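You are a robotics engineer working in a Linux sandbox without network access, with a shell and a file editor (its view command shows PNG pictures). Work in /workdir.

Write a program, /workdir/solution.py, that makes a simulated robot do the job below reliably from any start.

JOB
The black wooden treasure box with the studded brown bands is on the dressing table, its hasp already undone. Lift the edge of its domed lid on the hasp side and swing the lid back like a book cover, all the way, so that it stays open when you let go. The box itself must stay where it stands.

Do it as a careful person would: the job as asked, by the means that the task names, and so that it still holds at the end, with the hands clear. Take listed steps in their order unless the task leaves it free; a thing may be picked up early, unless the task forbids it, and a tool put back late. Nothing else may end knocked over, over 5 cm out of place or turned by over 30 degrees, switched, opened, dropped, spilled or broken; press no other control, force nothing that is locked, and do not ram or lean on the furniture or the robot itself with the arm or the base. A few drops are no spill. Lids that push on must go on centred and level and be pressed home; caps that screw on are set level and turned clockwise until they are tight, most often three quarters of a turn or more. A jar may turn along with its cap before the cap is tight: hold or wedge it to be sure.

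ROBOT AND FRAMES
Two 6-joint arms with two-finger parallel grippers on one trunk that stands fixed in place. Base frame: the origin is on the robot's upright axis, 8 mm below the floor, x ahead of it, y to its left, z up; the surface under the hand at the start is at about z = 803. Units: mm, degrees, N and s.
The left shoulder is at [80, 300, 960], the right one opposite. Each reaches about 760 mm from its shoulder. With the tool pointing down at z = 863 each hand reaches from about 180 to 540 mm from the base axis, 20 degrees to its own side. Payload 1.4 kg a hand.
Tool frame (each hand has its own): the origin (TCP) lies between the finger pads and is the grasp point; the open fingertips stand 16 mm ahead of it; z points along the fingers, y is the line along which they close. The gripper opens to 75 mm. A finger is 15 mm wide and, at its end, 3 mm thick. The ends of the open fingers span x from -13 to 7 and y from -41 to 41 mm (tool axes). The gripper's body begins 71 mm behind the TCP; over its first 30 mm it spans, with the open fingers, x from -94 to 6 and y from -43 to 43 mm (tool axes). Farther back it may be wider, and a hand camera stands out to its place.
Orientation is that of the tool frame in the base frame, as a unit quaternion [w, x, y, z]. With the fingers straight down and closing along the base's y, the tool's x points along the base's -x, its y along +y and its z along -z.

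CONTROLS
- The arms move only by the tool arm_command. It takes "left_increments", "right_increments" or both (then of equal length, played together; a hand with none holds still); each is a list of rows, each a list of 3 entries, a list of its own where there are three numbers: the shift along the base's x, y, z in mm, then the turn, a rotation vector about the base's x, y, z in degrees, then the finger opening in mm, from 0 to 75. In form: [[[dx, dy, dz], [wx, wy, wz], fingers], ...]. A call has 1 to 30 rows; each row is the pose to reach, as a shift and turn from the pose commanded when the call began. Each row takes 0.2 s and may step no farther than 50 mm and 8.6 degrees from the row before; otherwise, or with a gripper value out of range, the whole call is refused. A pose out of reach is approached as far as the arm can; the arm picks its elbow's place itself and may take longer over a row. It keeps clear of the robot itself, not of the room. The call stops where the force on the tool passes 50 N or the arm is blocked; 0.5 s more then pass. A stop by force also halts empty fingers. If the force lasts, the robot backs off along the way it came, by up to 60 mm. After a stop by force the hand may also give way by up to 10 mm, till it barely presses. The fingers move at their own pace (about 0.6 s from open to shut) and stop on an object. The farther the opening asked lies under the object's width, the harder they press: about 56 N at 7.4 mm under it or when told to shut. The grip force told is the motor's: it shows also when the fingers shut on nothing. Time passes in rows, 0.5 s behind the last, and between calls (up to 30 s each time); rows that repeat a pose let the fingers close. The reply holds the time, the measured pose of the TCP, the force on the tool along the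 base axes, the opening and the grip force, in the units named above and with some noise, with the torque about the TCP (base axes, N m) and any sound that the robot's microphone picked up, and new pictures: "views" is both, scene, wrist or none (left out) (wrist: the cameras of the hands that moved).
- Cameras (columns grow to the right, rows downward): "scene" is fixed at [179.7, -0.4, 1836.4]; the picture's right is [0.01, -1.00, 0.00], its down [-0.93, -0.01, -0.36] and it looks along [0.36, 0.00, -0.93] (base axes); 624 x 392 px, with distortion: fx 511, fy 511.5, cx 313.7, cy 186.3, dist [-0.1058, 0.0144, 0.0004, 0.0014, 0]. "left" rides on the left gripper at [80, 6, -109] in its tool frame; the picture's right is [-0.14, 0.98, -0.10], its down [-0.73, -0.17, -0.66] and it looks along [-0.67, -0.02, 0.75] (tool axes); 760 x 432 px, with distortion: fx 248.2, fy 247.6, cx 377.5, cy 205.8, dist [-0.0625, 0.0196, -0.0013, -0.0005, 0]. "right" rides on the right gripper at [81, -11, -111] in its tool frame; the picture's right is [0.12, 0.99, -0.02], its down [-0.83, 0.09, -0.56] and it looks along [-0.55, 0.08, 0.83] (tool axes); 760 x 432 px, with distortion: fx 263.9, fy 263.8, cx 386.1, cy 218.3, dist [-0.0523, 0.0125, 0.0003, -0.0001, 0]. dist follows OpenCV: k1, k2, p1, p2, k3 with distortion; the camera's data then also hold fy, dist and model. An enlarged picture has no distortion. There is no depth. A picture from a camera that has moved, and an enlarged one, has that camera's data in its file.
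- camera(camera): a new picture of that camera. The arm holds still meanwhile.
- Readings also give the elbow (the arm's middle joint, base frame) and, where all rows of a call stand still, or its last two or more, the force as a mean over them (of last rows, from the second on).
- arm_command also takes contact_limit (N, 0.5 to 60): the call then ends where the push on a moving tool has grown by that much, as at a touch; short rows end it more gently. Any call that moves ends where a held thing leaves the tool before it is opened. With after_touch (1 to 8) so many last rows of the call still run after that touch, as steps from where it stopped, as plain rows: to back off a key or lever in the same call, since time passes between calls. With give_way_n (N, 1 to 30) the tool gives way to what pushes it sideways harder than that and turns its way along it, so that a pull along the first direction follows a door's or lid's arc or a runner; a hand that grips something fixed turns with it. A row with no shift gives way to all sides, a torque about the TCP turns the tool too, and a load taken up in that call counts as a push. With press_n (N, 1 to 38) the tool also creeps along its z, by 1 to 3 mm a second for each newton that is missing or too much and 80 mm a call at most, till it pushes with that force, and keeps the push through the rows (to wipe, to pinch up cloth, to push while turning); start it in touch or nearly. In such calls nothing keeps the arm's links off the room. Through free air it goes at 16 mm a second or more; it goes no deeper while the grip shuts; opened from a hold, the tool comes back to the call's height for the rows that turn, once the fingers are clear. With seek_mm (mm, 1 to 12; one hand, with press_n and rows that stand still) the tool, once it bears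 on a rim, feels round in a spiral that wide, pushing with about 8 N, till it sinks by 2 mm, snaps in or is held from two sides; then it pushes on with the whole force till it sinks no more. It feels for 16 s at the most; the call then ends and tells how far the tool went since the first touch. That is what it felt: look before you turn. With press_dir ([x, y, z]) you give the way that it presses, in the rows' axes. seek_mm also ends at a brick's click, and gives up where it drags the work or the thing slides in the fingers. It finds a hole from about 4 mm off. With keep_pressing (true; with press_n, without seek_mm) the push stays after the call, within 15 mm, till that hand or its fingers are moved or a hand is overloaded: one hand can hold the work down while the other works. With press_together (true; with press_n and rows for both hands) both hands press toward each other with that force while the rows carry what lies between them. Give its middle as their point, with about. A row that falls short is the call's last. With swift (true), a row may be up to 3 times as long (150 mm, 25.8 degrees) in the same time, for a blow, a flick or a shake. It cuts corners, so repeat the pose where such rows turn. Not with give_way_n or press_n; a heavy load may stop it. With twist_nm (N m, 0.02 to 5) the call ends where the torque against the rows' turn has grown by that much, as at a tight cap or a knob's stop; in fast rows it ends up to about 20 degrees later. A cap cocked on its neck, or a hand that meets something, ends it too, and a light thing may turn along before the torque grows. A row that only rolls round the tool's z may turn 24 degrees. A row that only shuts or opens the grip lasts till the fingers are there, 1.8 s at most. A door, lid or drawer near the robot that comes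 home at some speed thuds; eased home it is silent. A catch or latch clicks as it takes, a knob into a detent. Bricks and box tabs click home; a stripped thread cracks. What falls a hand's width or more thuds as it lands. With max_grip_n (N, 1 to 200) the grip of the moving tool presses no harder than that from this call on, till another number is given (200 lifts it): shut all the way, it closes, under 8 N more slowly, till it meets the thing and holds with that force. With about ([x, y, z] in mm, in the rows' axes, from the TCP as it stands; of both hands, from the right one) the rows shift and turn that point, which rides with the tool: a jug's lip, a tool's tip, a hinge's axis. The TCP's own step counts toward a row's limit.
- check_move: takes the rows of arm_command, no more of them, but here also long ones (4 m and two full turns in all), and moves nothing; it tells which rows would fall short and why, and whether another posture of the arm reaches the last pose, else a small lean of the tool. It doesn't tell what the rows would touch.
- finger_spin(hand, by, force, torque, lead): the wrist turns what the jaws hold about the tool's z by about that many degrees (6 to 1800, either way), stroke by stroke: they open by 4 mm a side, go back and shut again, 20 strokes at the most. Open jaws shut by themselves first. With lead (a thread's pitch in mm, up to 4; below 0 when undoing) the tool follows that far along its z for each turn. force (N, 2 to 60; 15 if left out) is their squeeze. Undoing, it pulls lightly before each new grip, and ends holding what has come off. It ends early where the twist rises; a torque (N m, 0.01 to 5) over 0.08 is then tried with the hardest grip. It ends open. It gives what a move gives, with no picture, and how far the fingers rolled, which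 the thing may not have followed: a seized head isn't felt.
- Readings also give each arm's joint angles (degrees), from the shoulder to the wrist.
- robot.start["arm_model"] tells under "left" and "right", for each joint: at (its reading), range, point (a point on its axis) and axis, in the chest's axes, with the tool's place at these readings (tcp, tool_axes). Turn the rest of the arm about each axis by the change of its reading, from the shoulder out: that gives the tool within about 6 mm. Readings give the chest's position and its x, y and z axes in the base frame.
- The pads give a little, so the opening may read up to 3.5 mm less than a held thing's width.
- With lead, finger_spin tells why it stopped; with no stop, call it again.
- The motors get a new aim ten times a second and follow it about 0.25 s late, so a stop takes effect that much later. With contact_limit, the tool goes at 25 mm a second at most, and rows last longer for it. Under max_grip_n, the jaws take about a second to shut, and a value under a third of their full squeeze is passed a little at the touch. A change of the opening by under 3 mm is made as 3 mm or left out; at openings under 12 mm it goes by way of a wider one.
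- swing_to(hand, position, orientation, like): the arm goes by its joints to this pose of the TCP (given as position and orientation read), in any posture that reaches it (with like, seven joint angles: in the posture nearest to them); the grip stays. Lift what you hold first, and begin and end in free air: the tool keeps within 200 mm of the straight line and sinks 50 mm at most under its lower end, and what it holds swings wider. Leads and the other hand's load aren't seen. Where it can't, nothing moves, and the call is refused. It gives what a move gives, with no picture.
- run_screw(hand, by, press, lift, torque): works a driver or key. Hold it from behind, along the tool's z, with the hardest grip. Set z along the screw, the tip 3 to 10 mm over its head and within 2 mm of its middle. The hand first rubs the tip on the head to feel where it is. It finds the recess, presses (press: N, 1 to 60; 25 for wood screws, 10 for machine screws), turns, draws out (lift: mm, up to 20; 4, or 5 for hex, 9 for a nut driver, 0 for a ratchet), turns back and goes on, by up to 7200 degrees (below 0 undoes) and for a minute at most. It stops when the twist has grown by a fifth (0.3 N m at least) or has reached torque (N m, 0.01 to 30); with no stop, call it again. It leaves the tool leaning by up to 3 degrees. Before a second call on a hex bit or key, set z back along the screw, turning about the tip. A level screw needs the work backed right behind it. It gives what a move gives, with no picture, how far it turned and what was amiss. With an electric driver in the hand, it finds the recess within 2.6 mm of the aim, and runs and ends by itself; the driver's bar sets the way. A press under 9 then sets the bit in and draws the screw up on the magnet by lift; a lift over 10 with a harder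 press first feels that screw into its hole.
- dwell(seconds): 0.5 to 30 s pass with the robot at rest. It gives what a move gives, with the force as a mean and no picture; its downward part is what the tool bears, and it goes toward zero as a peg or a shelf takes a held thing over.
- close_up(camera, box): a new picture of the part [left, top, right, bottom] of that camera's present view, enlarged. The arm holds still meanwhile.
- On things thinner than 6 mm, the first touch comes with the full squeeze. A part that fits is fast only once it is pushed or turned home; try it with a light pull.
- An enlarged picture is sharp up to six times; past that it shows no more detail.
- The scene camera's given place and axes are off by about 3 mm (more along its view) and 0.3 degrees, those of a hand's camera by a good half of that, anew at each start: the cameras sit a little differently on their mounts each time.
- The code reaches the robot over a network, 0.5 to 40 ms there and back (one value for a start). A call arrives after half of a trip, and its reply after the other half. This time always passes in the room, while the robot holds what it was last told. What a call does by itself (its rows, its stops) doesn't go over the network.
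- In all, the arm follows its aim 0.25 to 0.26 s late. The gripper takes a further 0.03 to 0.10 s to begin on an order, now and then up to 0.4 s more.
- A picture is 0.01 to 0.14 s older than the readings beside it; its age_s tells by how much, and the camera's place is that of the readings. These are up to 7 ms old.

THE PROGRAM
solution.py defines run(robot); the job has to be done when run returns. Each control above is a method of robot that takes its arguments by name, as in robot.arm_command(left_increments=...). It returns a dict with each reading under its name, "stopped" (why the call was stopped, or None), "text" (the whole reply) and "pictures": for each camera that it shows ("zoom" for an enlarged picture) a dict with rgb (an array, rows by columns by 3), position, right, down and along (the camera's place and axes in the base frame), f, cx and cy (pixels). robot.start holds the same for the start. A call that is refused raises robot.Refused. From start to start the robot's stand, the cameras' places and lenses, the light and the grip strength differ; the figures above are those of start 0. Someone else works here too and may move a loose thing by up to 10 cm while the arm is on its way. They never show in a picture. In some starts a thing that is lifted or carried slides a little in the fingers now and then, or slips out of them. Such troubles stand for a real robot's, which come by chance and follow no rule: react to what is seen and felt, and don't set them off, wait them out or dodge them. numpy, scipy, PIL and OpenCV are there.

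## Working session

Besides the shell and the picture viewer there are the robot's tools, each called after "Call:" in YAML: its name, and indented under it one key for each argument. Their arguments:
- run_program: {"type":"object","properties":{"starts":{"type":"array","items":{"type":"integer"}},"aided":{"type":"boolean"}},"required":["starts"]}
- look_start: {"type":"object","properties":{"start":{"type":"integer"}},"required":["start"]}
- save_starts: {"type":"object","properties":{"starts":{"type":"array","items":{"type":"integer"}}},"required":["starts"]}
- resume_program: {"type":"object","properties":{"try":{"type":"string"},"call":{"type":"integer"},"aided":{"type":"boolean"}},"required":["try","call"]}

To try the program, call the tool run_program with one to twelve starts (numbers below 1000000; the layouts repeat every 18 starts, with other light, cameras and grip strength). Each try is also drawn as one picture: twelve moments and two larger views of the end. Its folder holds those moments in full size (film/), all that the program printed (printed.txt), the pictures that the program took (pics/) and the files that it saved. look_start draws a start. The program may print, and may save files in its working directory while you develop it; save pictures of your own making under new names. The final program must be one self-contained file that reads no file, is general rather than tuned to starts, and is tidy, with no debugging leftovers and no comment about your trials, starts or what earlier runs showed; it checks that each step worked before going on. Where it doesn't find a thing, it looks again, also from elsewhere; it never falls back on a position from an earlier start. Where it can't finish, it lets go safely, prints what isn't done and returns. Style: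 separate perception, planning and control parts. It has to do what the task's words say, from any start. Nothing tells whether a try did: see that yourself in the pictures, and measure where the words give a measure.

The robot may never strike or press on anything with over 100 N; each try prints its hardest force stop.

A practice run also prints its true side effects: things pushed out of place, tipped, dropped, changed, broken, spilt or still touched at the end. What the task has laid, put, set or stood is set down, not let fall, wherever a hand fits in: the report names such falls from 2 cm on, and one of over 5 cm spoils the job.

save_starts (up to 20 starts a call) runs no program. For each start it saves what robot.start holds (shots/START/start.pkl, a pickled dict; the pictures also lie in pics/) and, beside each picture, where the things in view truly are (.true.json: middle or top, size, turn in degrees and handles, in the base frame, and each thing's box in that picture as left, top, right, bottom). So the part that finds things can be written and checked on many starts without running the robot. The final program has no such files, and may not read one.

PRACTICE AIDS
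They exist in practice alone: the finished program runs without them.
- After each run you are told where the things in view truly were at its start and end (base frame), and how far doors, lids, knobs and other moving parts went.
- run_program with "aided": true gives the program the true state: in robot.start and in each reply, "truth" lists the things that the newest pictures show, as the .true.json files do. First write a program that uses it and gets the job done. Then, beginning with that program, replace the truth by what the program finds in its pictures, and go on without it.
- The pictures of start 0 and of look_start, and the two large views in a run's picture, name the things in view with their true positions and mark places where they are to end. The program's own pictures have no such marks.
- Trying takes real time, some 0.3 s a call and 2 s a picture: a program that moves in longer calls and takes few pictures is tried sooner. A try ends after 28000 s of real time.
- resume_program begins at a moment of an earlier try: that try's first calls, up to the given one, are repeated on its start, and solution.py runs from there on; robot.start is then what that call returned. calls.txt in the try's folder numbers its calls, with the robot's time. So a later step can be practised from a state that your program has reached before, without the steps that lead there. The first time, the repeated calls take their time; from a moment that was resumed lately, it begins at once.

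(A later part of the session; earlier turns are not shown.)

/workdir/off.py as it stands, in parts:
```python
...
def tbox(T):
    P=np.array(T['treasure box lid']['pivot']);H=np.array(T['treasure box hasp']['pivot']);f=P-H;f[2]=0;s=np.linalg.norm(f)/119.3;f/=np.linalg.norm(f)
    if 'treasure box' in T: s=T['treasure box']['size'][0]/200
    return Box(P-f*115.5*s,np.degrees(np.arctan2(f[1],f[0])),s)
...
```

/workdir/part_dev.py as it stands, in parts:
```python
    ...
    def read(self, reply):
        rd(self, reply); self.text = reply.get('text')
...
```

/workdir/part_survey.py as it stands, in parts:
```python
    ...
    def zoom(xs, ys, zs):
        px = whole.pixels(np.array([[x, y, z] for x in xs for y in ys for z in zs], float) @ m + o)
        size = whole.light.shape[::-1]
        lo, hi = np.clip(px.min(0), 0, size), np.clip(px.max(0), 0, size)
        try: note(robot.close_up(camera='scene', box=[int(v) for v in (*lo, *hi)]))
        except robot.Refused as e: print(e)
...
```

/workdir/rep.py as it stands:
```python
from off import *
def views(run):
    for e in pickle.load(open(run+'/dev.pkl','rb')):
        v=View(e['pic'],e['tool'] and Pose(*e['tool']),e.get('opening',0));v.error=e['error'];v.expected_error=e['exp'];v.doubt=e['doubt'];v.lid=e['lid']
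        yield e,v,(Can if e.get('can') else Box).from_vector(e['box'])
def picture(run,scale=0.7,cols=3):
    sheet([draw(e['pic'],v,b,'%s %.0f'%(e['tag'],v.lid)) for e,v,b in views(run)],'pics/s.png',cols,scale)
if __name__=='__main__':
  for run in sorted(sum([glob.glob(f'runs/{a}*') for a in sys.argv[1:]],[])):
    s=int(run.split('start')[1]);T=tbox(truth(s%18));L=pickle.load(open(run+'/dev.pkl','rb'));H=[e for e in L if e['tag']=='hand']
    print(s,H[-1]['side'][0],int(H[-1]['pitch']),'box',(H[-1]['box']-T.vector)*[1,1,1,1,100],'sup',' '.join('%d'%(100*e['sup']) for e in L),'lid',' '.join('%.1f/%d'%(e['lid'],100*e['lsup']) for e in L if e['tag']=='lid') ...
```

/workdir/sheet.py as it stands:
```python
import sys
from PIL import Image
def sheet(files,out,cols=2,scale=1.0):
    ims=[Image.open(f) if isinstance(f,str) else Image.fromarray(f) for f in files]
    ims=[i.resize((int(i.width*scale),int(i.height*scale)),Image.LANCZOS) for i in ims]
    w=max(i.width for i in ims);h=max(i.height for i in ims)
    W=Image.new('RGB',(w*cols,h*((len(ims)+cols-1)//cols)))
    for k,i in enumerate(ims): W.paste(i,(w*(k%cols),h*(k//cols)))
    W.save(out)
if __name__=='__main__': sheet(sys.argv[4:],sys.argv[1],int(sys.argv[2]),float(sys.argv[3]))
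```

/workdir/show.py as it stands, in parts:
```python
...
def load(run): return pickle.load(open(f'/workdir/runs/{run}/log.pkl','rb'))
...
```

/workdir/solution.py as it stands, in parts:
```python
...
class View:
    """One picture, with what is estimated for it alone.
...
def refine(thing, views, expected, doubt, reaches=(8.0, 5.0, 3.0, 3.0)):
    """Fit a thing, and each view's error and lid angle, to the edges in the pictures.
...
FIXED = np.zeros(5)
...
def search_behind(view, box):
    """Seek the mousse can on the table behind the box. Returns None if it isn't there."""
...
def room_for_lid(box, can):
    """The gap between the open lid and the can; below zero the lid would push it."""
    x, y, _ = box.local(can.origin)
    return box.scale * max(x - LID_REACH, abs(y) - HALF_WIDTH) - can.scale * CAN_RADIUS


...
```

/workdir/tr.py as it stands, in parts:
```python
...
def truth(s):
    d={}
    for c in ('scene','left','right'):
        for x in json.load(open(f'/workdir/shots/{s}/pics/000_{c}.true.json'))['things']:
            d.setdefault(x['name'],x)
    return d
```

Call:
run_program:
  starts: [315,316,317,318,319,320,321,322,323]

```text
start 315: the program ran to its end; ended at 69 s after 64 calls; force stops 0; side effects: none; picture: runs/024_start315/film.png
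truly, at the start (base frame, mm): treasure box lid middle [611.0, 47.0, 808.0], turned to -0.0 degrees (shut 0.0, open 100.0); treasure box hasp middle [536.0, 40.0, 802.0], turned to 100.0 degrees (shut 0.0, open 100.0); treasure box middle [606.0, 47.0, 749.0], turned -84.0 degrees
truly, at the end (base frame, mm): treasure box lid middle [693.0, 56.0, 837.0], turned to 100.0 degrees (shut 0.0, open 100.0); charging cable plug middle [540.0, -475.0, 713.0], turned 111.0 degrees; speaker play button middle [615.0, 374.0, 747.0], slid to -0.0 (shut 0.0, open 1.0); speaker power button middle [611.0, 400.0, 747.0], slid to -0.0 (shut 0.0, open 1.0); white charging cable middle [578.0, -489.0, 713.0]; portable radio speaker middle [635.0, 391.0, 728.0], turned -80.0 degrees; no smoking sign middle [608.0, -435.0, 710.0], turned -89.0 degrees; pink body mist cap middle [730.0, 347.0, 902.0], turned -57.0 degrees; square perfume bottle cap middle [726.0, 302.0, 879.0], turned -79.0 degrees
truly, parts that move: treasure box lid turns from 0 (shut) to 100 (open) degrees: -0 at the start, -0 to 100 on the way, 100 at the end; treasure box hasp turns from 0 (shut) to 100 (open) degrees: 100 at the start, 100 to 100 on the way, 100 at the end; speaker play button slides from 0 (shut) to 1 (open) mm: -0 at the start, -0 to -0 on the way, -0 at the end; speaker power button slides from 0 (shut) to 1 (open) mm: -0 at the start, -0 to -0 on the way, -0 at the end; wide table drawer slides from 0 (shut) to 263 (open) mm: -0 at the start, -0 to -0 on the way, -0 at the end; lotion pump slides from 0 (shut) to 8 (open) mm: -0 at the start, -0 to -0 on the way, -0 at the end; peach perfume bottle spray button slides from 0 (shut) to 4 (open) mm: -0 at the start, -0 to -0 on the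 way, -0 at the end
The lid is open all the way and the hands are clear.

start 316: the program ran to its end; ended at 182 s after 150 calls; force stops 0; side effects: none; picture: runs/024_start316/film.png
truly, at the start (base frame, mm): treasure box lid middle [478.0, 93.0, 920.0], turned to -0.0 degrees (shut 0.0, open 100.0); no smoking sign middle [438.0, -458.0, 803.0], turned -93.0 degrees; speaker play button middle [508.0, 466.0, 846.0], slid to -0.0 (shut 0.0, open 2.0); treasure box hasp middle [388.0, 90.0, 913.0], turned to 100.0 degrees (shut 0.0, open 100.0); lilac liner brush middle [609.0, 294.0, 912.0], turned -172.0 degrees; mascara cap middle [590.0, -402.0, 881.0], turned -138.0 degrees; charging cable plug middle [358.0, -498.0, 807.0], turned 107.0 degrees; no entry sign middle [462.0, -494.0, 805.0], turned -95.0 degrees; treasure box middle [473.0, 93.0, 849.0], turned -88.0 degrees; speaker power button middle [505.0, 496.0, 846.0], slid to -0.0 (shut 0.0, open 2.0); white charging cable middle [399.0, -517.0, 806.0]; portable radio speaker middle [533.0, 484.0, 823.0], turned -84.0 degrees; square perfume bottle middle [630.0, 376.0, 949.0], turned -83.0 degrees; dry shampoo can cap middle [615.0, -157.0, 907.0], turned -126.0 degrees; charging cable plug middle [421.0, -546.0, 809.0], turned -101.0 degrees; dry shampoo can middle [615.0, -157.0, 849.0], turned -126.0 degrees
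truly, at the end (base frame, mm): treasure box lid middle [577.0, 96.0, 955.0], turned to 100.0 degrees (shut 0.0, open 100.0); charging cable plug middle [358.0, -498.0, 807.0], turned 107.0 degrees; no smoking sign middle [438.0, -458.0, 803.0], turned -93.0 degrees; white charging cable middle [399.0, -517.0, 806.0]; speaker play button middle [508.0, 466.0, 846.0], slid to -0.0 (shut 0.0, open 2.0); no entry sign middle [462.0, -494.0, 805.0], turned -95.0 degrees; speaker power button middle [505.0, 496.0, 846.0], slid to -0.0 (shut 0.0, open 2.0); mascara cap middle [590.0, -402.0, 881.0], turned -138.0 degrees; charging cable plug middle [421.0, -546.0, 809.0], turned -101.0 degrees; lilac liner brush middle [609.0, 294.0, 912.0], turned -172.0 degrees; portable radio speaker middle [533.0, 484.0, 823.0], turned -84.0 degrees; treasure box middle [475.0, 92.0, 849.0], turned -88.0 degrees; square perfume bottle cap middle [630.0, 376.0, 996.0], turned -83.0 degrees; silver mascara middle [590.0, -402.0, 849.0], turned -138.0 degrees; square perfume bottle middle [630.0, 376.0, 949.0], turned -83.0 degrees; pink body mist cap middle [638.0, 426.0, 1023.0], turned -61.0 degrees
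truly, parts that move: treasure box lid turns from 0 (shut) to 100 (open) degrees: -0 at the start, -0 to 100 on the way, 100 at the end; speaker play button slides from 0 (shut) to 2 (open) mm: -0 at the start, -0 to -0 on the way, -0 at the end; treasure box hasp turns from 0 (shut) to 100 (open) degrees: 100 at the start, 100 to 100 on the way, 100 at the end; speaker power button slides from 0 (shut) to 2 (open) mm: -0 at the start, -0 to -0 on the way, -0 at the end; curler handle turns from 0 (shut) to 15 (open) degrees: -0 at the start, -0 to -0 on the way, -0 at the end; lotion pump slides from 0 (shut) to 10 (open) mm: -0 at the start, -0 to -0 on the way, -0 at the end; peach perfume bottle spray button slides from 0 (shut) to 4 (open) mm: -0 at the start, -0 to -0 on the way, -0 at the end; drop-shaped perfume bottle spray button slides from 0 (shut) to 4 (open) mm: -0 at the start, -0 to -0 on the way, -0 at the end
The lid is open all the way and the hands are clear.

start 317: the program ran to its end; ended at 128 s after 116 calls; force stops 0; side effects: none; picture: runs/024_start317/film.png
truly, at the start (base frame, mm): treasure box lid middle [518.0, -71.0, 854.0], turned to -0.0 degrees (shut 0.0, open 100.0); dry shampoo can cap middle [581.0, -352.0, 839.0], turned 176.0 degrees; speaker power button middle [587.0, 288.0, 784.0], slid to -0.0 (shut 0.0, open 1.0); dry shampoo can middle [581.0, -352.0, 787.0], turned 176.0 degrees; speaker play button middle [586.0, 261.0, 784.0], slid to -0.0 (shut 0.0, open 1.0); roll-on cap middle [621.0, -239.0, 821.0], turned -158.0 degrees; treasure box hasp middle [434.0, -64.0, 848.0], turned to 100.0 degrees (shut 0.0, open 100.0); portable radio speaker middle [610.0, 274.0, 764.0], turned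 -91.0 degrees; roll-on deodorant middle [621.0, -239.0, 788.0], turned -158.0 degrees; powder jar lid middle [659.0, -383.0, 864.0], turned -95.0 degrees; small face mist cap middle [668.0, -323.0, 842.0], turned -131.0 degrees; powder jar middle [659.0, -383.0, 852.0], turned -95.0 degrees; treasure box middle [513.0, -71.0, 788.0], turned -95.0 degrees; setting spray middle [640.0, -440.0, 892.0], turned -138.0 degrees; deodorant spray button middle [678.0, -285.0, 921.0], slid to -0.0 (shut 0.0, open 3.0); mascara cap middle [563.0, -529.0, 814.0], turned -145.0 degrees
truly, at the end (base frame, mm): treasure box lid middle [611.0, -79.0, 887.0], turned to 100.0 degrees (shut 0.0, open 100.0); dry shampoo can cap middle [581.0, -352.0, 839.0], turned 176.0 degrees; dry shampoo can middle [581.0, -352.0, 787.0], turned 176.0 degrees; speaker power button middle [587.0, 288.0, 784.0], slid to -0.0 (shut 0.0, open 1.0); speaker play button middle [586.0, 261.0, 784.0], slid to -0.0 (shut 0.0, open 1.0); setting spray cap middle [640.0, -440.0, 952.0], turned -138.0 degrees; charging cable plug middle [343.0, -590.0, 749.0], turned 100.0 degrees; no smoking sign middle [420.0, -562.0, 745.0], turned -100.0 degrees; mascara cap middle [563.0, -529.0, 814.0], turned -145.0 degrees; roll-on cap middle [621.0, -239.0, 821.0], turned -158.0 degrees; setting spray middle [640.0, -440.0, 892.0], turned -138.0 degrees; portable radio speaker middle [610.0, 274.0, 764.0], turned -91.0 degrees; white charging cable middle [378.0, -611.0, 748.0]; powder jar lid middle [659.0, -383.0, 864.0], turned -95.0 degrees; deodorant spray button middle [678.0, -285.0, 921.0], slid to -0.0 (shut 0.0, open 3.0); powder jar middle [659.0, -383.0, 852.0], turned -95.0 degrees
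truly, parts that move: treasure box lid turns from 0 (shut) to 100 (open) degrees: -0 at the start, -0 to 100 on the way, 100 at the end; speaker power button slides from 0 (shut) to 1 (open) mm: -0 at the start, -0 to -0 on the way, -0 at the end; speaker play button slides from 0 (shut) to 1 (open) mm: -0 at the start, -0 to -0 on the way, -0 at the end; treasure box hasp turns from 0 (shut) to 100 (open) degrees: 100 at the start, 100 to 100 on the way, 100 at the end; deodorant spray button slides from 0 (shut) to 3 (open) mm: -0 at the start, -0 to -0 on the way, -0 at the end; wide table drawer slides from 0 (shut) to 273 (open) mm: -0 at the start, -0 to -0 on the way, -0 at the end; lotion pump slides from 0 (shut) to 9 (open) mm: -0 at the start, -0 to -0 on the way, -0 at the end; peach perfume bottle spray button slides from 0 (shut) to 4 (open) mm: -0 at the start, -0 to -0 on the way, -0 at the end
The lid is open all the way and the hands are clear.

start 318: the program ran to its end; ended at 64 s after 59 calls; force stops 0; side effects: none; picture: runs/024_start318/film.png
truly, at the start (base frame, mm): treasure box lid middle [569.0, -139.0, 817.0], turned to -0.0 degrees (shut 0.0, open 100.0); treasure box hasp middle [490.0, -131.0, 811.0], turned to 100.0 degrees (shut 0.0, open 100.0); treasure box middle [564.0, -139.0, 755.0], turned -96.0 degrees; dry shampoo can cap middle [656.0, -372.0, 805.0], turned -133.0 degrees; speaker power button middle [641.0, 205.0, 752.0], slid to -0.0 (shut 0.0, open 1.0); green mousse can cap middle [711.0, -137.0, 912.0], turned -149.0 degrees; speaker play button middle [640.0, 179.0, 752.0], slid to -0.0 (shut 0.0, open 1.0)
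truly, at the end (base frame, mm): treasure box lid middle [657.0, -148.0, 848.0], turned to 100.0 degrees (shut 0.0, open 100.0); dry shampoo can cap middle [656.0, -372.0, 805.0], turned -133.0 degrees; treasure box hasp middle [665.0, -149.0, 927.0], turned to 100.0 degrees (shut 0.0, open 100.0); treasure box middle [567.0, -139.0, 755.0], turned -96.0 degrees; setting spray cap middle [681.0, -496.0, 913.0], turned -138.0 degrees; roll-on cap middle [676.0, -343.0, 791.0], turned -131.0 degrees; charging cable plug middle [394.0, -634.0, 718.0], turned 99.0 degrees; speaker power button middle [641.0, 205.0, 752.0], slid to -0.0 (shut 0.0, open 1.0); dry shampoo can middle [656.0, -372.0, 754.0], turned -133.0 degrees; no smoking sign middle [468.0, -609.0, 714.0], turned -101.0 degrees; speaker play button middle [640.0, 179.0, 752.0], slid to -0.0 (shut 0.0, open 1.0); mascara cap middle [606.0, -580.0, 784.0], turned -146.0 degrees; setting spray middle [681.0, -496.0, 855.0], turned -138.0 degrees
truly, parts that move: treasure box lid turns from 0 (shut) to 100 (open) degrees: -0 at the start, -0 to 100 on the way, 100 at the end; treasure box hasp turns from 0 (shut) to 100 (open) degrees: 100 at the start, 100 to 100 on the way, 100 at the end; speaker power button slides from 0 (shut) to 1 (open) mm: -0 at the start, -0 to -0 on the way, -0 at the end; speaker play button slides from 0 (shut) to 1 (open) mm: -0 at the start, -0 to -0 on the way, -0 at the end; wide table drawer slides from 0 (shut) to 262 (open) mm: 0 at the start, 0 to 0 on the way, 0 at the end; peach perfume bottle spray button slides from 0 (shut) to 4 (open) mm: -0 at the start, -0 to -0 on the way, -0 at the end; lotion pump slides from 0 (shut) to 8 (open) mm: -0 at the start, -0 to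 -0 on the way, -0 at the end
The lid is open all the way and the hands are clear.

start 319: the program ran to its end; ended at 68 s after 61 calls; force stops 0; side effects: none; picture: runs/024_start319/film.png
truly, at the start (base frame, mm): treasure box lid middle [595.0, -24.0, 813.0], turned to -0.0 degrees (shut 0.0, open 100.0); treasure box hasp middle [518.0, -30.0, 807.0], turned to 100.0 degrees (shut 0.0, open 100.0); treasure box middle [591.0, -24.0, 752.0], turned -85.0 degrees
truly, at the end (base frame, mm): treasure box lid middle [680.0, -17.0, 843.0], turned to 100.0 degrees (shut 0.0, open 100.0); speaker power button middle [602.0, 331.0, 750.0], slid to -0.0 (shut 0.0, open 1.0); speaker play button middle [606.0, 305.0, 750.0], slid to -0.0 (shut 0.0, open 1.0); portable radio speaker middle [627.0, 322.0, 730.0], turned -81.0 degrees; charging cable plug middle [514.0, -549.0, 715.0], turned 110.0 degrees; pink body mist cap middle [722.0, 276.0, 906.0], turned -58.0 degrees; square perfume bottle cap middle [717.0, 231.0, 882.0], turned -80.0 degrees
truly, parts that move: treasure box lid turns from 0 (shut) to 100 (open) degrees: -0 at the start, -0 to 100 on the way, 100 at the end; treasure box hasp turns from 0 (shut) to 100 (open) degrees: 100 at the start, 100 to 100 on the way, 100 at the end; speaker power button slides from 0 (shut) to 1 (open) mm: -0 at the start, -0 to -0 on the way, -0 at the end; speaker play button slides from 0 (shut) to 1 (open) mm: -0 at the start, -0 to -0 on the way, -0 at the end; wide table drawer slides from 0 (shut) to 265 (open) mm: -0 at the start, -0 to -0 on the way, -0 at the end; deodorant spray button slides from 0 (shut) to 3 (open) mm: -0 at the start, -0 to -0 on the way, -0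 at the end; lotion pump slides from 0 (shut) to 9 (open) mm: -0 at the start, -0 to -0 on the way, -0 at the end; peach perfume bottle spray button slides from 0 (shut) to 4 (open) mm: -0 at the start, -0 to -0 on the way, -0 at the end
The lid is open all the way and the hands are clear.

start 320: the program ran to its end; ended at 148 s after 120 calls; force stops 0; side effects: none; picture: runs/024_start320/film.png
truly, at the start (base frame, mm): treasure box lid middle [573.0, 52.0, 817.0], turned to -0.0 degrees (shut 0.0, open 100.0); treasure box hasp middle [494.0, 44.0, 811.0], turned to 100.0 degrees (shut 0.0, open 100.0); treasure box middle [568.0, 52.0, 755.0], turned -84.0 degrees; green mousse can cap middle [691.0, 79.0, 917.0], turned -74.0 degrees; round perfume bottle cap middle [718.0, 220.0, 919.0], turned -88.0 degrees; lilac liner brush middle [677.0, 239.0, 811.0], turned -168.0 degrees; square perfume bottle cap middle [690.0, 312.0, 887.0], turned -79.0 degrees
truly, at the end (base frame, mm): treasure box lid middle [657.0, 61.0, 847.0], turned to 100.0 degrees (shut 0.0, open 100.0); speaker play button middle [577.0, 386.0, 753.0], slid to -0.0 (shut 0.0, open 1.0); charging cable plug middle [500.0, -481.0, 718.0], turned 111.0 degrees; speaker power button middle [573.0, 412.0, 753.0], slid to -0.0 (shut 0.0, open 1.0); portable radio speaker middle [598.0, 403.0, 732.0], turned -80.0 degrees; white charging cable middle [538.0, -495.0, 717.0]; pink body mist cap middle [695.0, 358.0, 911.0], turned -57.0 degrees; square perfume bottle cap middle [690.0, 312.0, 887.0], turned -79.0 degrees; no smoking sign middle [570.0, -440.0, 715.0], turned -89.0 degrees; square perfume bottle middle [690.0, 312.0, 844.0], turned -79.0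 degrees; pink body mist middle [695.0, 358.0, 856.0], turned -57.0 degrees; charging cable plug middle [559.0, -520.0, 719.0], turned -97.0 degrees; lilac liner brush middle [677.0, 239.0, 811.0], turned -168.0 degrees; no entry sign middle [593.0, -471.0, 716.0], turned -91.0 degrees; travel atomiser cap middle [717.0, 328.0, 888.0], turned -82.0 degrees; round perfume bottle cap middle [718.0, 220.0, 919.0], turned -88.0 degrees
truly, parts that move: treasure box lid turns from 0 (shut) to 100 (open) degrees: -0 at the start, -0 to 100 on the way, 100 at the end; treasure box hasp turns from 0 (shut) to 100 (open) degrees: 100 at the start, 100 to 100 on the way, 100 at the end; drop-shaped perfume bottle spray button slides from 0 (shut) to 4 (open) mm: -0 at the start, -0 to -0 on the way, -0 at the end; speaker play button slides from 0 (shut) to 1 (open) mm: -0 at the start, -0 to -0 on the way, -0 at the end; speaker power button slides from 0 (shut) to 1 (open) mm: -0 at the start, -0 to -0 on the way, -0 at the end; peach perfume bottle spray button slides from 0 (shut) to 4 (open) mm: -0 at the start, -0 to -0 on the way, -0 at the end; lotion pump slides from 0 (shut) to 9 (open) mm: -0 at the start, -0 to -0 on the way, -0 at the end; wide table drawer slides from 0 (shut) to 268 (open) mm: -0 at the start, -0 to -0 on the way, -0 at the end
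The lid is open all the way and the hands are clear.

start 321: the program ran to its end; ended at 74 s after 69 calls; force stops 0; side effects: none; picture: runs/024_start321/film.png
truly, at the start (base frame, mm): treasure box lid middle [547.0, -31.0, 928.0], turned to -0.0 degrees (shut 0.0, open 100.0); dry shampoo can middle [607.0, -279.0, 856.0], turned -138.0 degrees; dry shampoo can cap middle [607.0, -279.0, 913.0], turned -138.0 degrees; speaker play button middle [631.0, 332.0, 853.0], slid to -0.0 (shut 0.0, open 2.0); portable radio speaker middle [658.0, 345.0, 830.0], turned -93.0 degrees; wide table drawer middle [523.0, -130.0, 717.0], slid to 0.0 (shut 0.0, open 300.0); no smoking sign middle [426.0, -568.0, 810.0], turned -102.0 degrees; treasure box hasp middle [456.0, -21.0, 922.0], turned to 100.0 degrees (shut 0.0, open 100.0); roll-on cap middle [690.0, -255.0, 899.0], turned -155.0 degrees; roll-on deodorant middle [690.0, -255.0, 859.0], turned -155.0 degrees; silver mascara middle [584.0, -536.0, 857.0], turned -147.0 degrees; mascara cap middle [584.0, -536.0, 889.0], turned -147.0 degrees; charging cable plug middle [340.0, -596.0, 814.0], turned 98.0 degrees; powder jar middle [693.0, -377.0, 928.0], turned -97.0 degrees; small face mist middle [705.0, -312.0, 860.0], turned -132.0 degrees; small face mist cap middle [705.0, -312.0, 916.0], turned -132.0 degrees
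truly, at the end (base frame, mm): treasure box lid middle [644.0, -43.0, 964.0], turned to 100.0 degrees (shut 0.0, open 100.0); dry shampoo can cap middle [607.0, -279.0, 913.0], turned -138.0 degrees; charging cable plug middle [340.0, -596.0, 814.0], turned 98.0 degrees; no smoking sign middle [426.0, -568.0, 810.0], turned -102.0 degrees; dry shampoo can middle [607.0, -279.0, 856.0], turned -138.0 degrees; speaker play button middle [631.0, 332.0, 853.0], slid to -0.0 (shut 0.0, open 2.0); white charging cable middle [378.0, -621.0, 813.0]; speaker power button middle [633.0, 361.0, 853.0], slid to -0.0 (shut 0.0, open 2.0); mascara cap middle [584.0, -536.0, 889.0], turned -147.0 degrees; no entry sign middle [444.0, -607.0, 812.0], turned -104.0 degrees; silver mascara middle [584.0, -536.0, 857.0], turned -147.0 degrees; portable radio speaker middle [658.0, 345.0, 830.0], turned -93.0 degrees; charging cable plug middle [395.0, -652.0, 815.0], turned -109.0 degrees; setting spray cap middle [670.0, -440.0, 1038.0], turned -139.0 degrees; setting spray middle [670.0, -440.0, 971.0], turned -139.0 degrees; powder jar lid middle [693.0, -377.0, 941.0], turned -97.0 degrees
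truly, parts that move: treasure box lid turns from 0 (shut) to 100 (open) degrees: -0 at the start, -0 to 100 on the way, 100 at the end; speaker play button slides from 0 (shut) to 2 (open) mm: -0 at the start, -0 to -0 on the way, -0 at the end; wide table drawer slides from 0 (shut) to 300 (open) mm: 0 at the start, 0 to 0 on the way, 0 at the end; treasure box hasp turns from 0 (shut) to 100 (open) degrees: 100 at the start, 100 to 100 on the way, 100 at the end; speaker power button slides from 0 (shut) to 2 (open) mm: -0 at the start, -0 to -0 on the way, -0 at the end; lotion pump slides from 0 (shut) to 10 (open) mm: -0 at the start, -0 to -0 on the way, -0 at the end; peach perfume bottle spray button slides from 0 (shut) to 4 (open) mm: -0 at the start, -0 to -0 on the way, -0 at the end; curler handle turns from 0 (shut) to 15 (open) degrees: -0 at the start, -0 to -0 on the way, -0 at the end
The lid is open all the way and the hands are clear.

start 322: the program ran to its end; ended at 66 s after 59 calls; force stops 0; side effects: none; picture: runs/024_start322/film.png
truly, at the start (base frame, mm): treasure box lid middle [597.0, -40.0, 797.0], turned to -0.0 degrees (shut 0.0, open 100.0); treasure box hasp middle [522.0, -46.0, 792.0], turned to 100.0 degrees (shut 0.0, open 100.0); treasure box middle [592.0, -40.0, 739.0], turned -86.0 degrees; speaker play button middle [609.0, 283.0, 737.0], slid to -0.0 (shut 0.0, open 1.0); square perfume bottle cap middle [717.0, 209.0, 867.0], turned -80.0 degrees; speaker power button middle [605.0, 309.0, 737.0], slid to -0.0 (shut 0.0, open 1.0); lilac liner brush middle [702.0, 138.0, 794.0], turned -170.0 degrees; round perfume bottle cap middle [741.0, 119.0, 898.0], turned -90.0 degrees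; pink body mist cap middle [722.0, 254.0, 890.0], turned -58.0 degrees; roll-on cap middle [692.0, -184.0, 772.0], turned -66.0 degrees
truly, at the end (base frame, mm): treasure box lid middle [676.0, -34.0, 826.0], turned to 100.0 degrees (shut 0.0, open 100.0); speaker power button middle [605.0, 309.0, 737.0], slid to -0.0 (shut 0.0, open 1.0); speaker play button middle [609.0, 283.0, 737.0], slid to -0.0 (shut 0.0, open 1.0); portable radio speaker middle [629.0, 299.0, 718.0], turned -82.0 degrees; pink body mist cap middle [722.0, 254.0, 890.0], turned -58.0 degrees; charging cable plug middle [514.0, -555.0, 704.0], turned 109.0 degrees
truly, parts that move: treasure box lid turns from 0 (shut) to 100 (open) degrees: -0 at the start, -0 to 100 on the way, 100 at the end; treasure box hasp turns from 0 (shut) to 100 (open) degrees: 100 at the start, 100 to 100 on the way, 100 at the end; speaker play button slides from 0 (shut) to 1 (open) mm: -0 at the start, -0 to -0 on the way, -0 at the end; speaker power button slides from 0 (shut) to 1 (open) mm: -0 at the start, -0 to -0 on the way, -0 at the end; wide table drawer slides from 0 (shut) to 260 (open) mm: 0 at the start, 0 to 0 on the way, 0 at the end; deodorant spray button slides from 0 (shut) to 3 (open) mm: -0 at the start, -0 to -0 on the way, -0 at the end; lotion pump slides from 0 (shut) to 8 (open) mm: -0 at the start, -0 to -0 on the way, -0 at the end
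The lid is open all the way and the hands are clear.

start 323: the program ran to its end; ended at 67 s after 59 calls; force stops 0; side effects: none; picture: runs/024_start323/film.png
truly, at the start (base frame, mm): treasure box lid middle [578.0, 53.0, 825.0], turned to -0.0 degrees (shut 0.0, open 100.0); treasure box hasp middle [503.0, 46.0, 819.0], turned to 100.0 degrees (shut 0.0, open 100.0); treasure box middle [574.0, 53.0, 765.0], turned -85.0 degrees; round perfume bottle cap middle [725.0, 221.0, 932.0], turned -89.0 degrees; lilac liner brush middle [684.0, 241.0, 824.0], turned -169.0 degrees; square perfume bottle cap middle [698.0, 315.0, 900.0], turned -79.0 degrees; green mousse can cap middle [737.0, 98.0, 930.0], turned -102.0 degrees
truly, at the end (base frame, mm): treasure box lid middle [658.0, 61.0, 854.0], turned to 100.0 degrees (shut 0.0, open 100.0); charging cable plug middle [503.0, -483.0, 730.0], turned 111.0 degrees; white charging cable middle [541.0, -498.0, 729.0]; no smoking sign middle [573.0, -442.0, 727.0], turned -90.0 degrees; portable radio speaker middle [605.0, 406.0, 745.0], turned -81.0 degrees; square perfume bottle cap middle [698.0, 315.0, 900.0], turned -79.0 degrees; pink body mist cap middle [702.0, 361.0, 924.0], turned -57.0 degrees; charging cable plug middle [562.0, -522.0, 731.0], turned -97.0 degrees; square perfume bottle middle [698.0, 315.0, 857.0], turned -79.0 degrees; pink body mist middle [702.0, 361.0, 869.0], turned -57.0 degrees; no entry sign middle [596.0, -473.0, 728.0], turned -92.0 degrees; dry shampoo can cap middle [672.0, -194.0, 820.0], turned -68.0 degrees; lilac liner brush middle [684.0, 241.0, 824.0], turned -169.0 degrees; travel atomiser cap middle [724.0, 331.0, 901.0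], turned -82.0 degrees; round perfume bottle cap middle [725.0, 221.0, 932.0], turned -89.0 degrees
truly, parts that move: treasure box lid turns from 0 (shut) to 100 (open) degrees: -0 at the start, -0 to 100 on the way, 100 at the end; treasure box hasp turns from 0 (shut) to 100 (open) degrees: 100 at the start, 100 to 100 on the way, 100 at the end; speaker power button slides from 0 (shut) to 1 (open) mm: -0 at the start, -0 to -0 on the way, -0 at the end; speaker play button slides from 0 (shut) to 1 (open) mm: -0 at the start, -0 to -0 on the way, -0 at the end; wide table drawer slides from 0 (shut) to 270 (open) mm: -0 at the start, -0 to -0 on the way, -0 at the end; lotion pump slides from 0 (shut) to 9 (open) mm: -0 at the start, -0 to -0 on the way, -0 at the end
The lid is open all the way and the hands are clear.
```

```bash
cd /workdir && md5sum solution.py old/solution_023.py && ls runs/024_start316 runs/024_start316/film runs/024_start316/pics | tr '\n' ' '; echo; for r in runs/02[34]_*; do echo "$r $(grep -c close_up $r/calls.txt) close-ups: $(cat $r/printed.txt | tr '\n' ' ')"; done; python3 - <<'EOF'
import glob,cv2,numpy as np
ims=[]
for r in sorted(glob.glob('runs/02[34]_*')):
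    f=[x for x in sorted(glob.glob(r+'/pics/*')) if 'zoom' in x and not x.endswith('json')][-1]
    a=cv2.imread(f);a=np.uint8(255*(a/255.)**0.65);a=cv2.resize(a,(280,210));cv2.putText(a,r[-3:],(4,20),0,0.7,(0,255,255),2);ims.append(a)
cv2.imwrite('pics/ends.png',np.vstack([np.hstack(ims[i:i+6]) for i in range(0,18,6)]))
EOF
```

```text
2bf8aa3236efc50a1c4b8c0480001d52  solution.py
2bf8aa3236efc50a1c4b8c0480001d52  old/solution_023.py
runs/024_start316: calls.txt film film.png pics printed.txt solution.py  runs/024_start316/film: 00_0s.png 01_17s.png 02_29s.png 03_46s.png 04_63s.png 05_79s.png 06_94s.png 07_111s.png 08_129s.png 09_152s.png 10_170s.png 11_182s.png  runs/024_start316/pics: 000_left.json 000_left.png 000_right.json 000_right.png 000_scene.json 000_scene.png 003_scene.json 003_scene.png 004_zoom.json 004_zoom.png 009_left.json 009_left.png 014_left.json 014_left.png 021_left.json 021_left.png 058_scene.json 058_scene.png 059_zoom.json 059_zoom.png 064_left.json 064_left.png 069_left.json 069_left.png 078_left.json 078_left.png 114_scene.json 114_scene.png 115_zoom.json 115_zoom.png 120_left.json 120_left.png 125_left.json 125_left.png 130_left.json 130_left.png 144_left.json 144_left.png 167_left.json 167_left.png 174_scene.json 174_scene.png 175_zoom.json 175_zoom.png 
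runs/023_start306 3 close-ups: The lid is open all the way and the hands are clear. 
runs/023_start307 2 close-ups: The lid is open all the way and the hands are clear. 
runs/023_start308 3 close-ups: The lid is open all the way and the hands are clear. 
runs/023_start309 3 close-ups: The lid is open all the way and the hands are clear. 
runs/023_start310 3 close-ups: The lid is open all the way and the hands are clear. 
runs/023_start311 3 close-ups: The lid is open all the way and the hands are clear. 
runs/023_start312 3 close-ups: The lid is open all the way and the hands are clear. 
runs/023_start313 2 close-ups: The lid is open all the way and the hands are clear. 
runs/023_start314 3 close-ups: The lid is open all the way and the hands are clear. 
runs/024_start315 2 close-ups: The lid is open all the way and the hands are clear. 
runs/024_start316 4 close-ups: The lid is open all the way and the hands are clear. 
runs/024_start317 3 close-ups: The lid is open all the way and the hands are clear. 
runs/024_start318 2 close-ups: The lid is open all the way and the hands are clear. 
runs/024_start319 2 close-ups: The lid is open all the way and the hands are clear. 
runs/024_start320 3 close-ups: The lid is open all the way and the hands are clear. 
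runs/024_start321 2 close-ups: The lid is open all the way and the hands are clear. 
runs/024_start322 2 close-ups: The lid is open all the way and the hands are clear. 
runs/024_start323 2 close-ups: The lid is open all the way and the hands are clear. 
```

View /workdir/pics/ends.png

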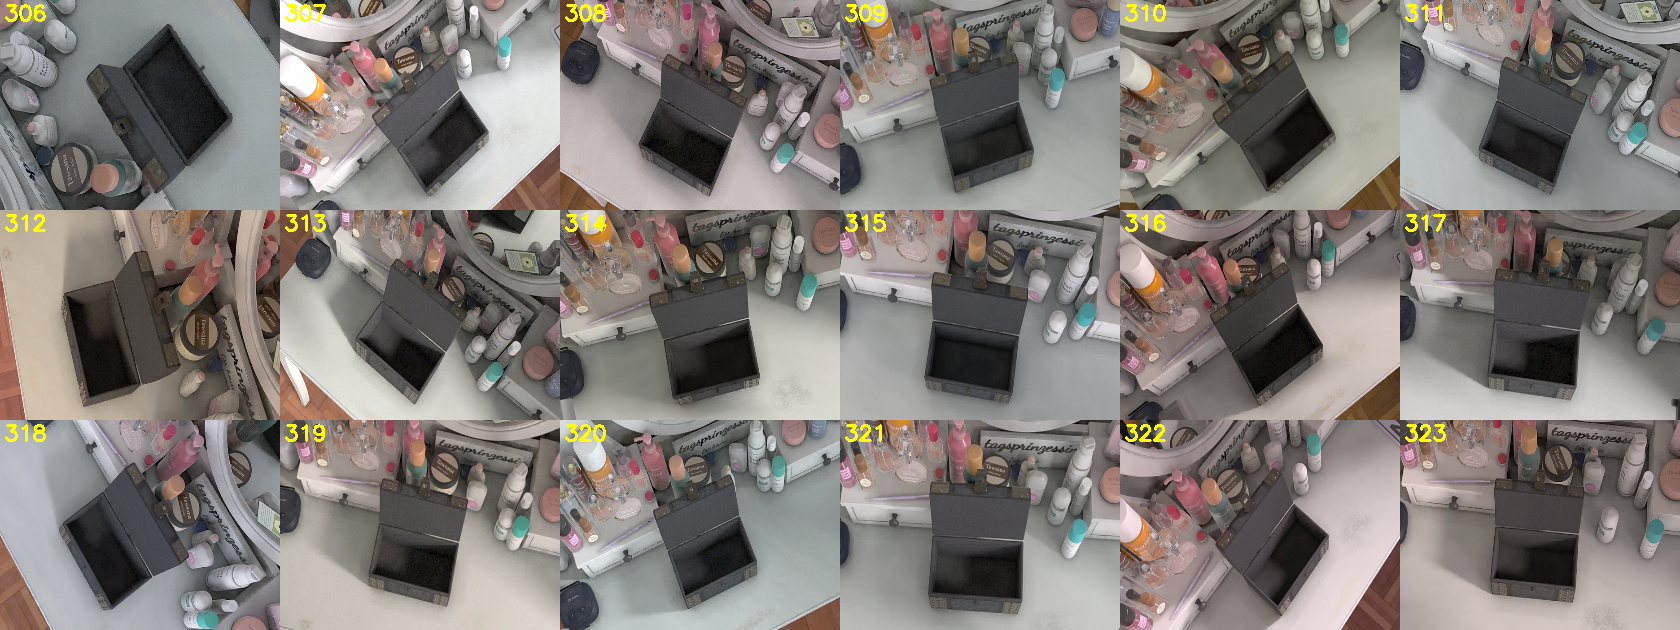

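```bash
cd /workdir && python3 - <<'EOF'
from rep import *
import json
from solution import room_for_lid
print(open('show.py').read()[:500])
for r in sorted(glob.glob('runs/02[34]_*')):
    Z=sorted(glob.glob(r+'/pics/*zoom.png'))[:-1]
    if len(Z)<2: continue
    b=tbox(truth(int(r[-3:])%18));C=[]
    for z in Z:
        try: pic=load(z)
        except Exception: pic=load(z[:-4])
        v=View(pic);refine(b,[v],b,FIXED,(10,6,4,3));C.append(search_behind(v,b))
    print(r[-3:],'room',*['%.0f'%room_for_lid(b,c) for c in C],'moved',*['%.0f'%np.linalg.norm(c.origin-C[0].origin) for c in C[1:]])
EOF
```

```text
import sys,pickle,numpy as np,cv2
from sheet import sheet
def load(run): return pickle.load(open(f'/workdir/runs/{run}/log.pkl','rb'))
def bright(a,g=0.6): return (255*(a/255.)**g).astype(np.uint8)
def show(run,sel,cols=3,scale=1,out='pics/s.png'):
    ims=[]
    for tag,r in load(run):
        for c,p in r['pictures'].items():
            if sel(tag,c):
                a=bright(p['rgb'])
                if p['down'][2]>0.3: a=a[::-1,::-1]
                a=np.ascontiguousarray(a);cv2.putText(a,Traceback (most recent call last):
  File "<stdin>", line 10, in <module>
  File "/workdir/show.py", line 3, in load
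    def load(run): return pickle.load(open(f'/workdir/runs/{run}/log.pkl','rb'))
                                      ~~~~^^^^^^^^^^^^^^^^^^^^^^^^^^^^^^^^^^^^^
FileNotFoundError: [Errno 2] No such file or directory: '/workdir/runs/runs/023_start306/pics/004_zoom.png/log.pkl'

During handling of the above exception, another exception occurred:

Traceback (most recent call last):
  File "<stdin>", line 11, in <module>
  File "/workdir/show.py", line 3, in load
    def load(run): return pickle.load(open(f'/workdir/runs/{run}/log.pkl','rb'))
                                      ~~~~^^^^^^^^^^^^^^^^^^^^^^^^^^^^^^^^^^^^^
FileNotFoundError: [Errno 2] No such file or directory: '/workdir/runs/runs/023_start306/pics/004_zoom/log.pkl'
```

```bash
cd /workdir && cat runs/023_start306/pics/004_zoom.json | head -c 600; echo; python3 - <<'EOF'
from rep import *
import json
from solution import room_for_lid
for r in sorted(glob.glob('runs/02[34]_*')):
    Z=sorted(glob.glob(r+'/pics/*zoom.png'))[:-1]
    if len(Z)<2: continue
    b=tbox(truth(int(r[-3:])%18));C=[]
    for z in Z:
        pic=json.load(open(z[:-4]+'.json'));pic['rgb']=cv2.imread(z)[...,::-1]
        v=View(pic);refine(b,[v],b,FIXED,(10,6,4,3));C.append(search_behind(v,b))
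    print(r[-3:],'room',*['%.0f'%room_for_lid(b,c) for c in C],'moved',*['%.0f'%np.linalg.norm(c.origin-C[0].origin) for c in C[1:]])
EOF
cmp solution.py runs/024_start316/solution.py && echo same file
```

```text
{"position": [571.8, 215.3, 1837.5], "right": [-0.8093, 0.5874, 0.0], "down": [0.5596, 0.7709, -0.3043], "along": [-0.1787, -0.2463, -0.9526], "f": 1087.0, "cx": 489.0, "cy": -31.5, "age_s": 0.081}
306 room 2 16 moved 14
308 room -25 11 moved 36
309 room -11 13 moved 24
310 room -16 19 moved 35
311 room -6 20 moved 26
312 room -19 22 moved 41
314 room -1 14 moved 16
316 room 1 6 11 moved 4 10
317 room -5 17 moved 22
320 room -11 23 moved 33
same file
```

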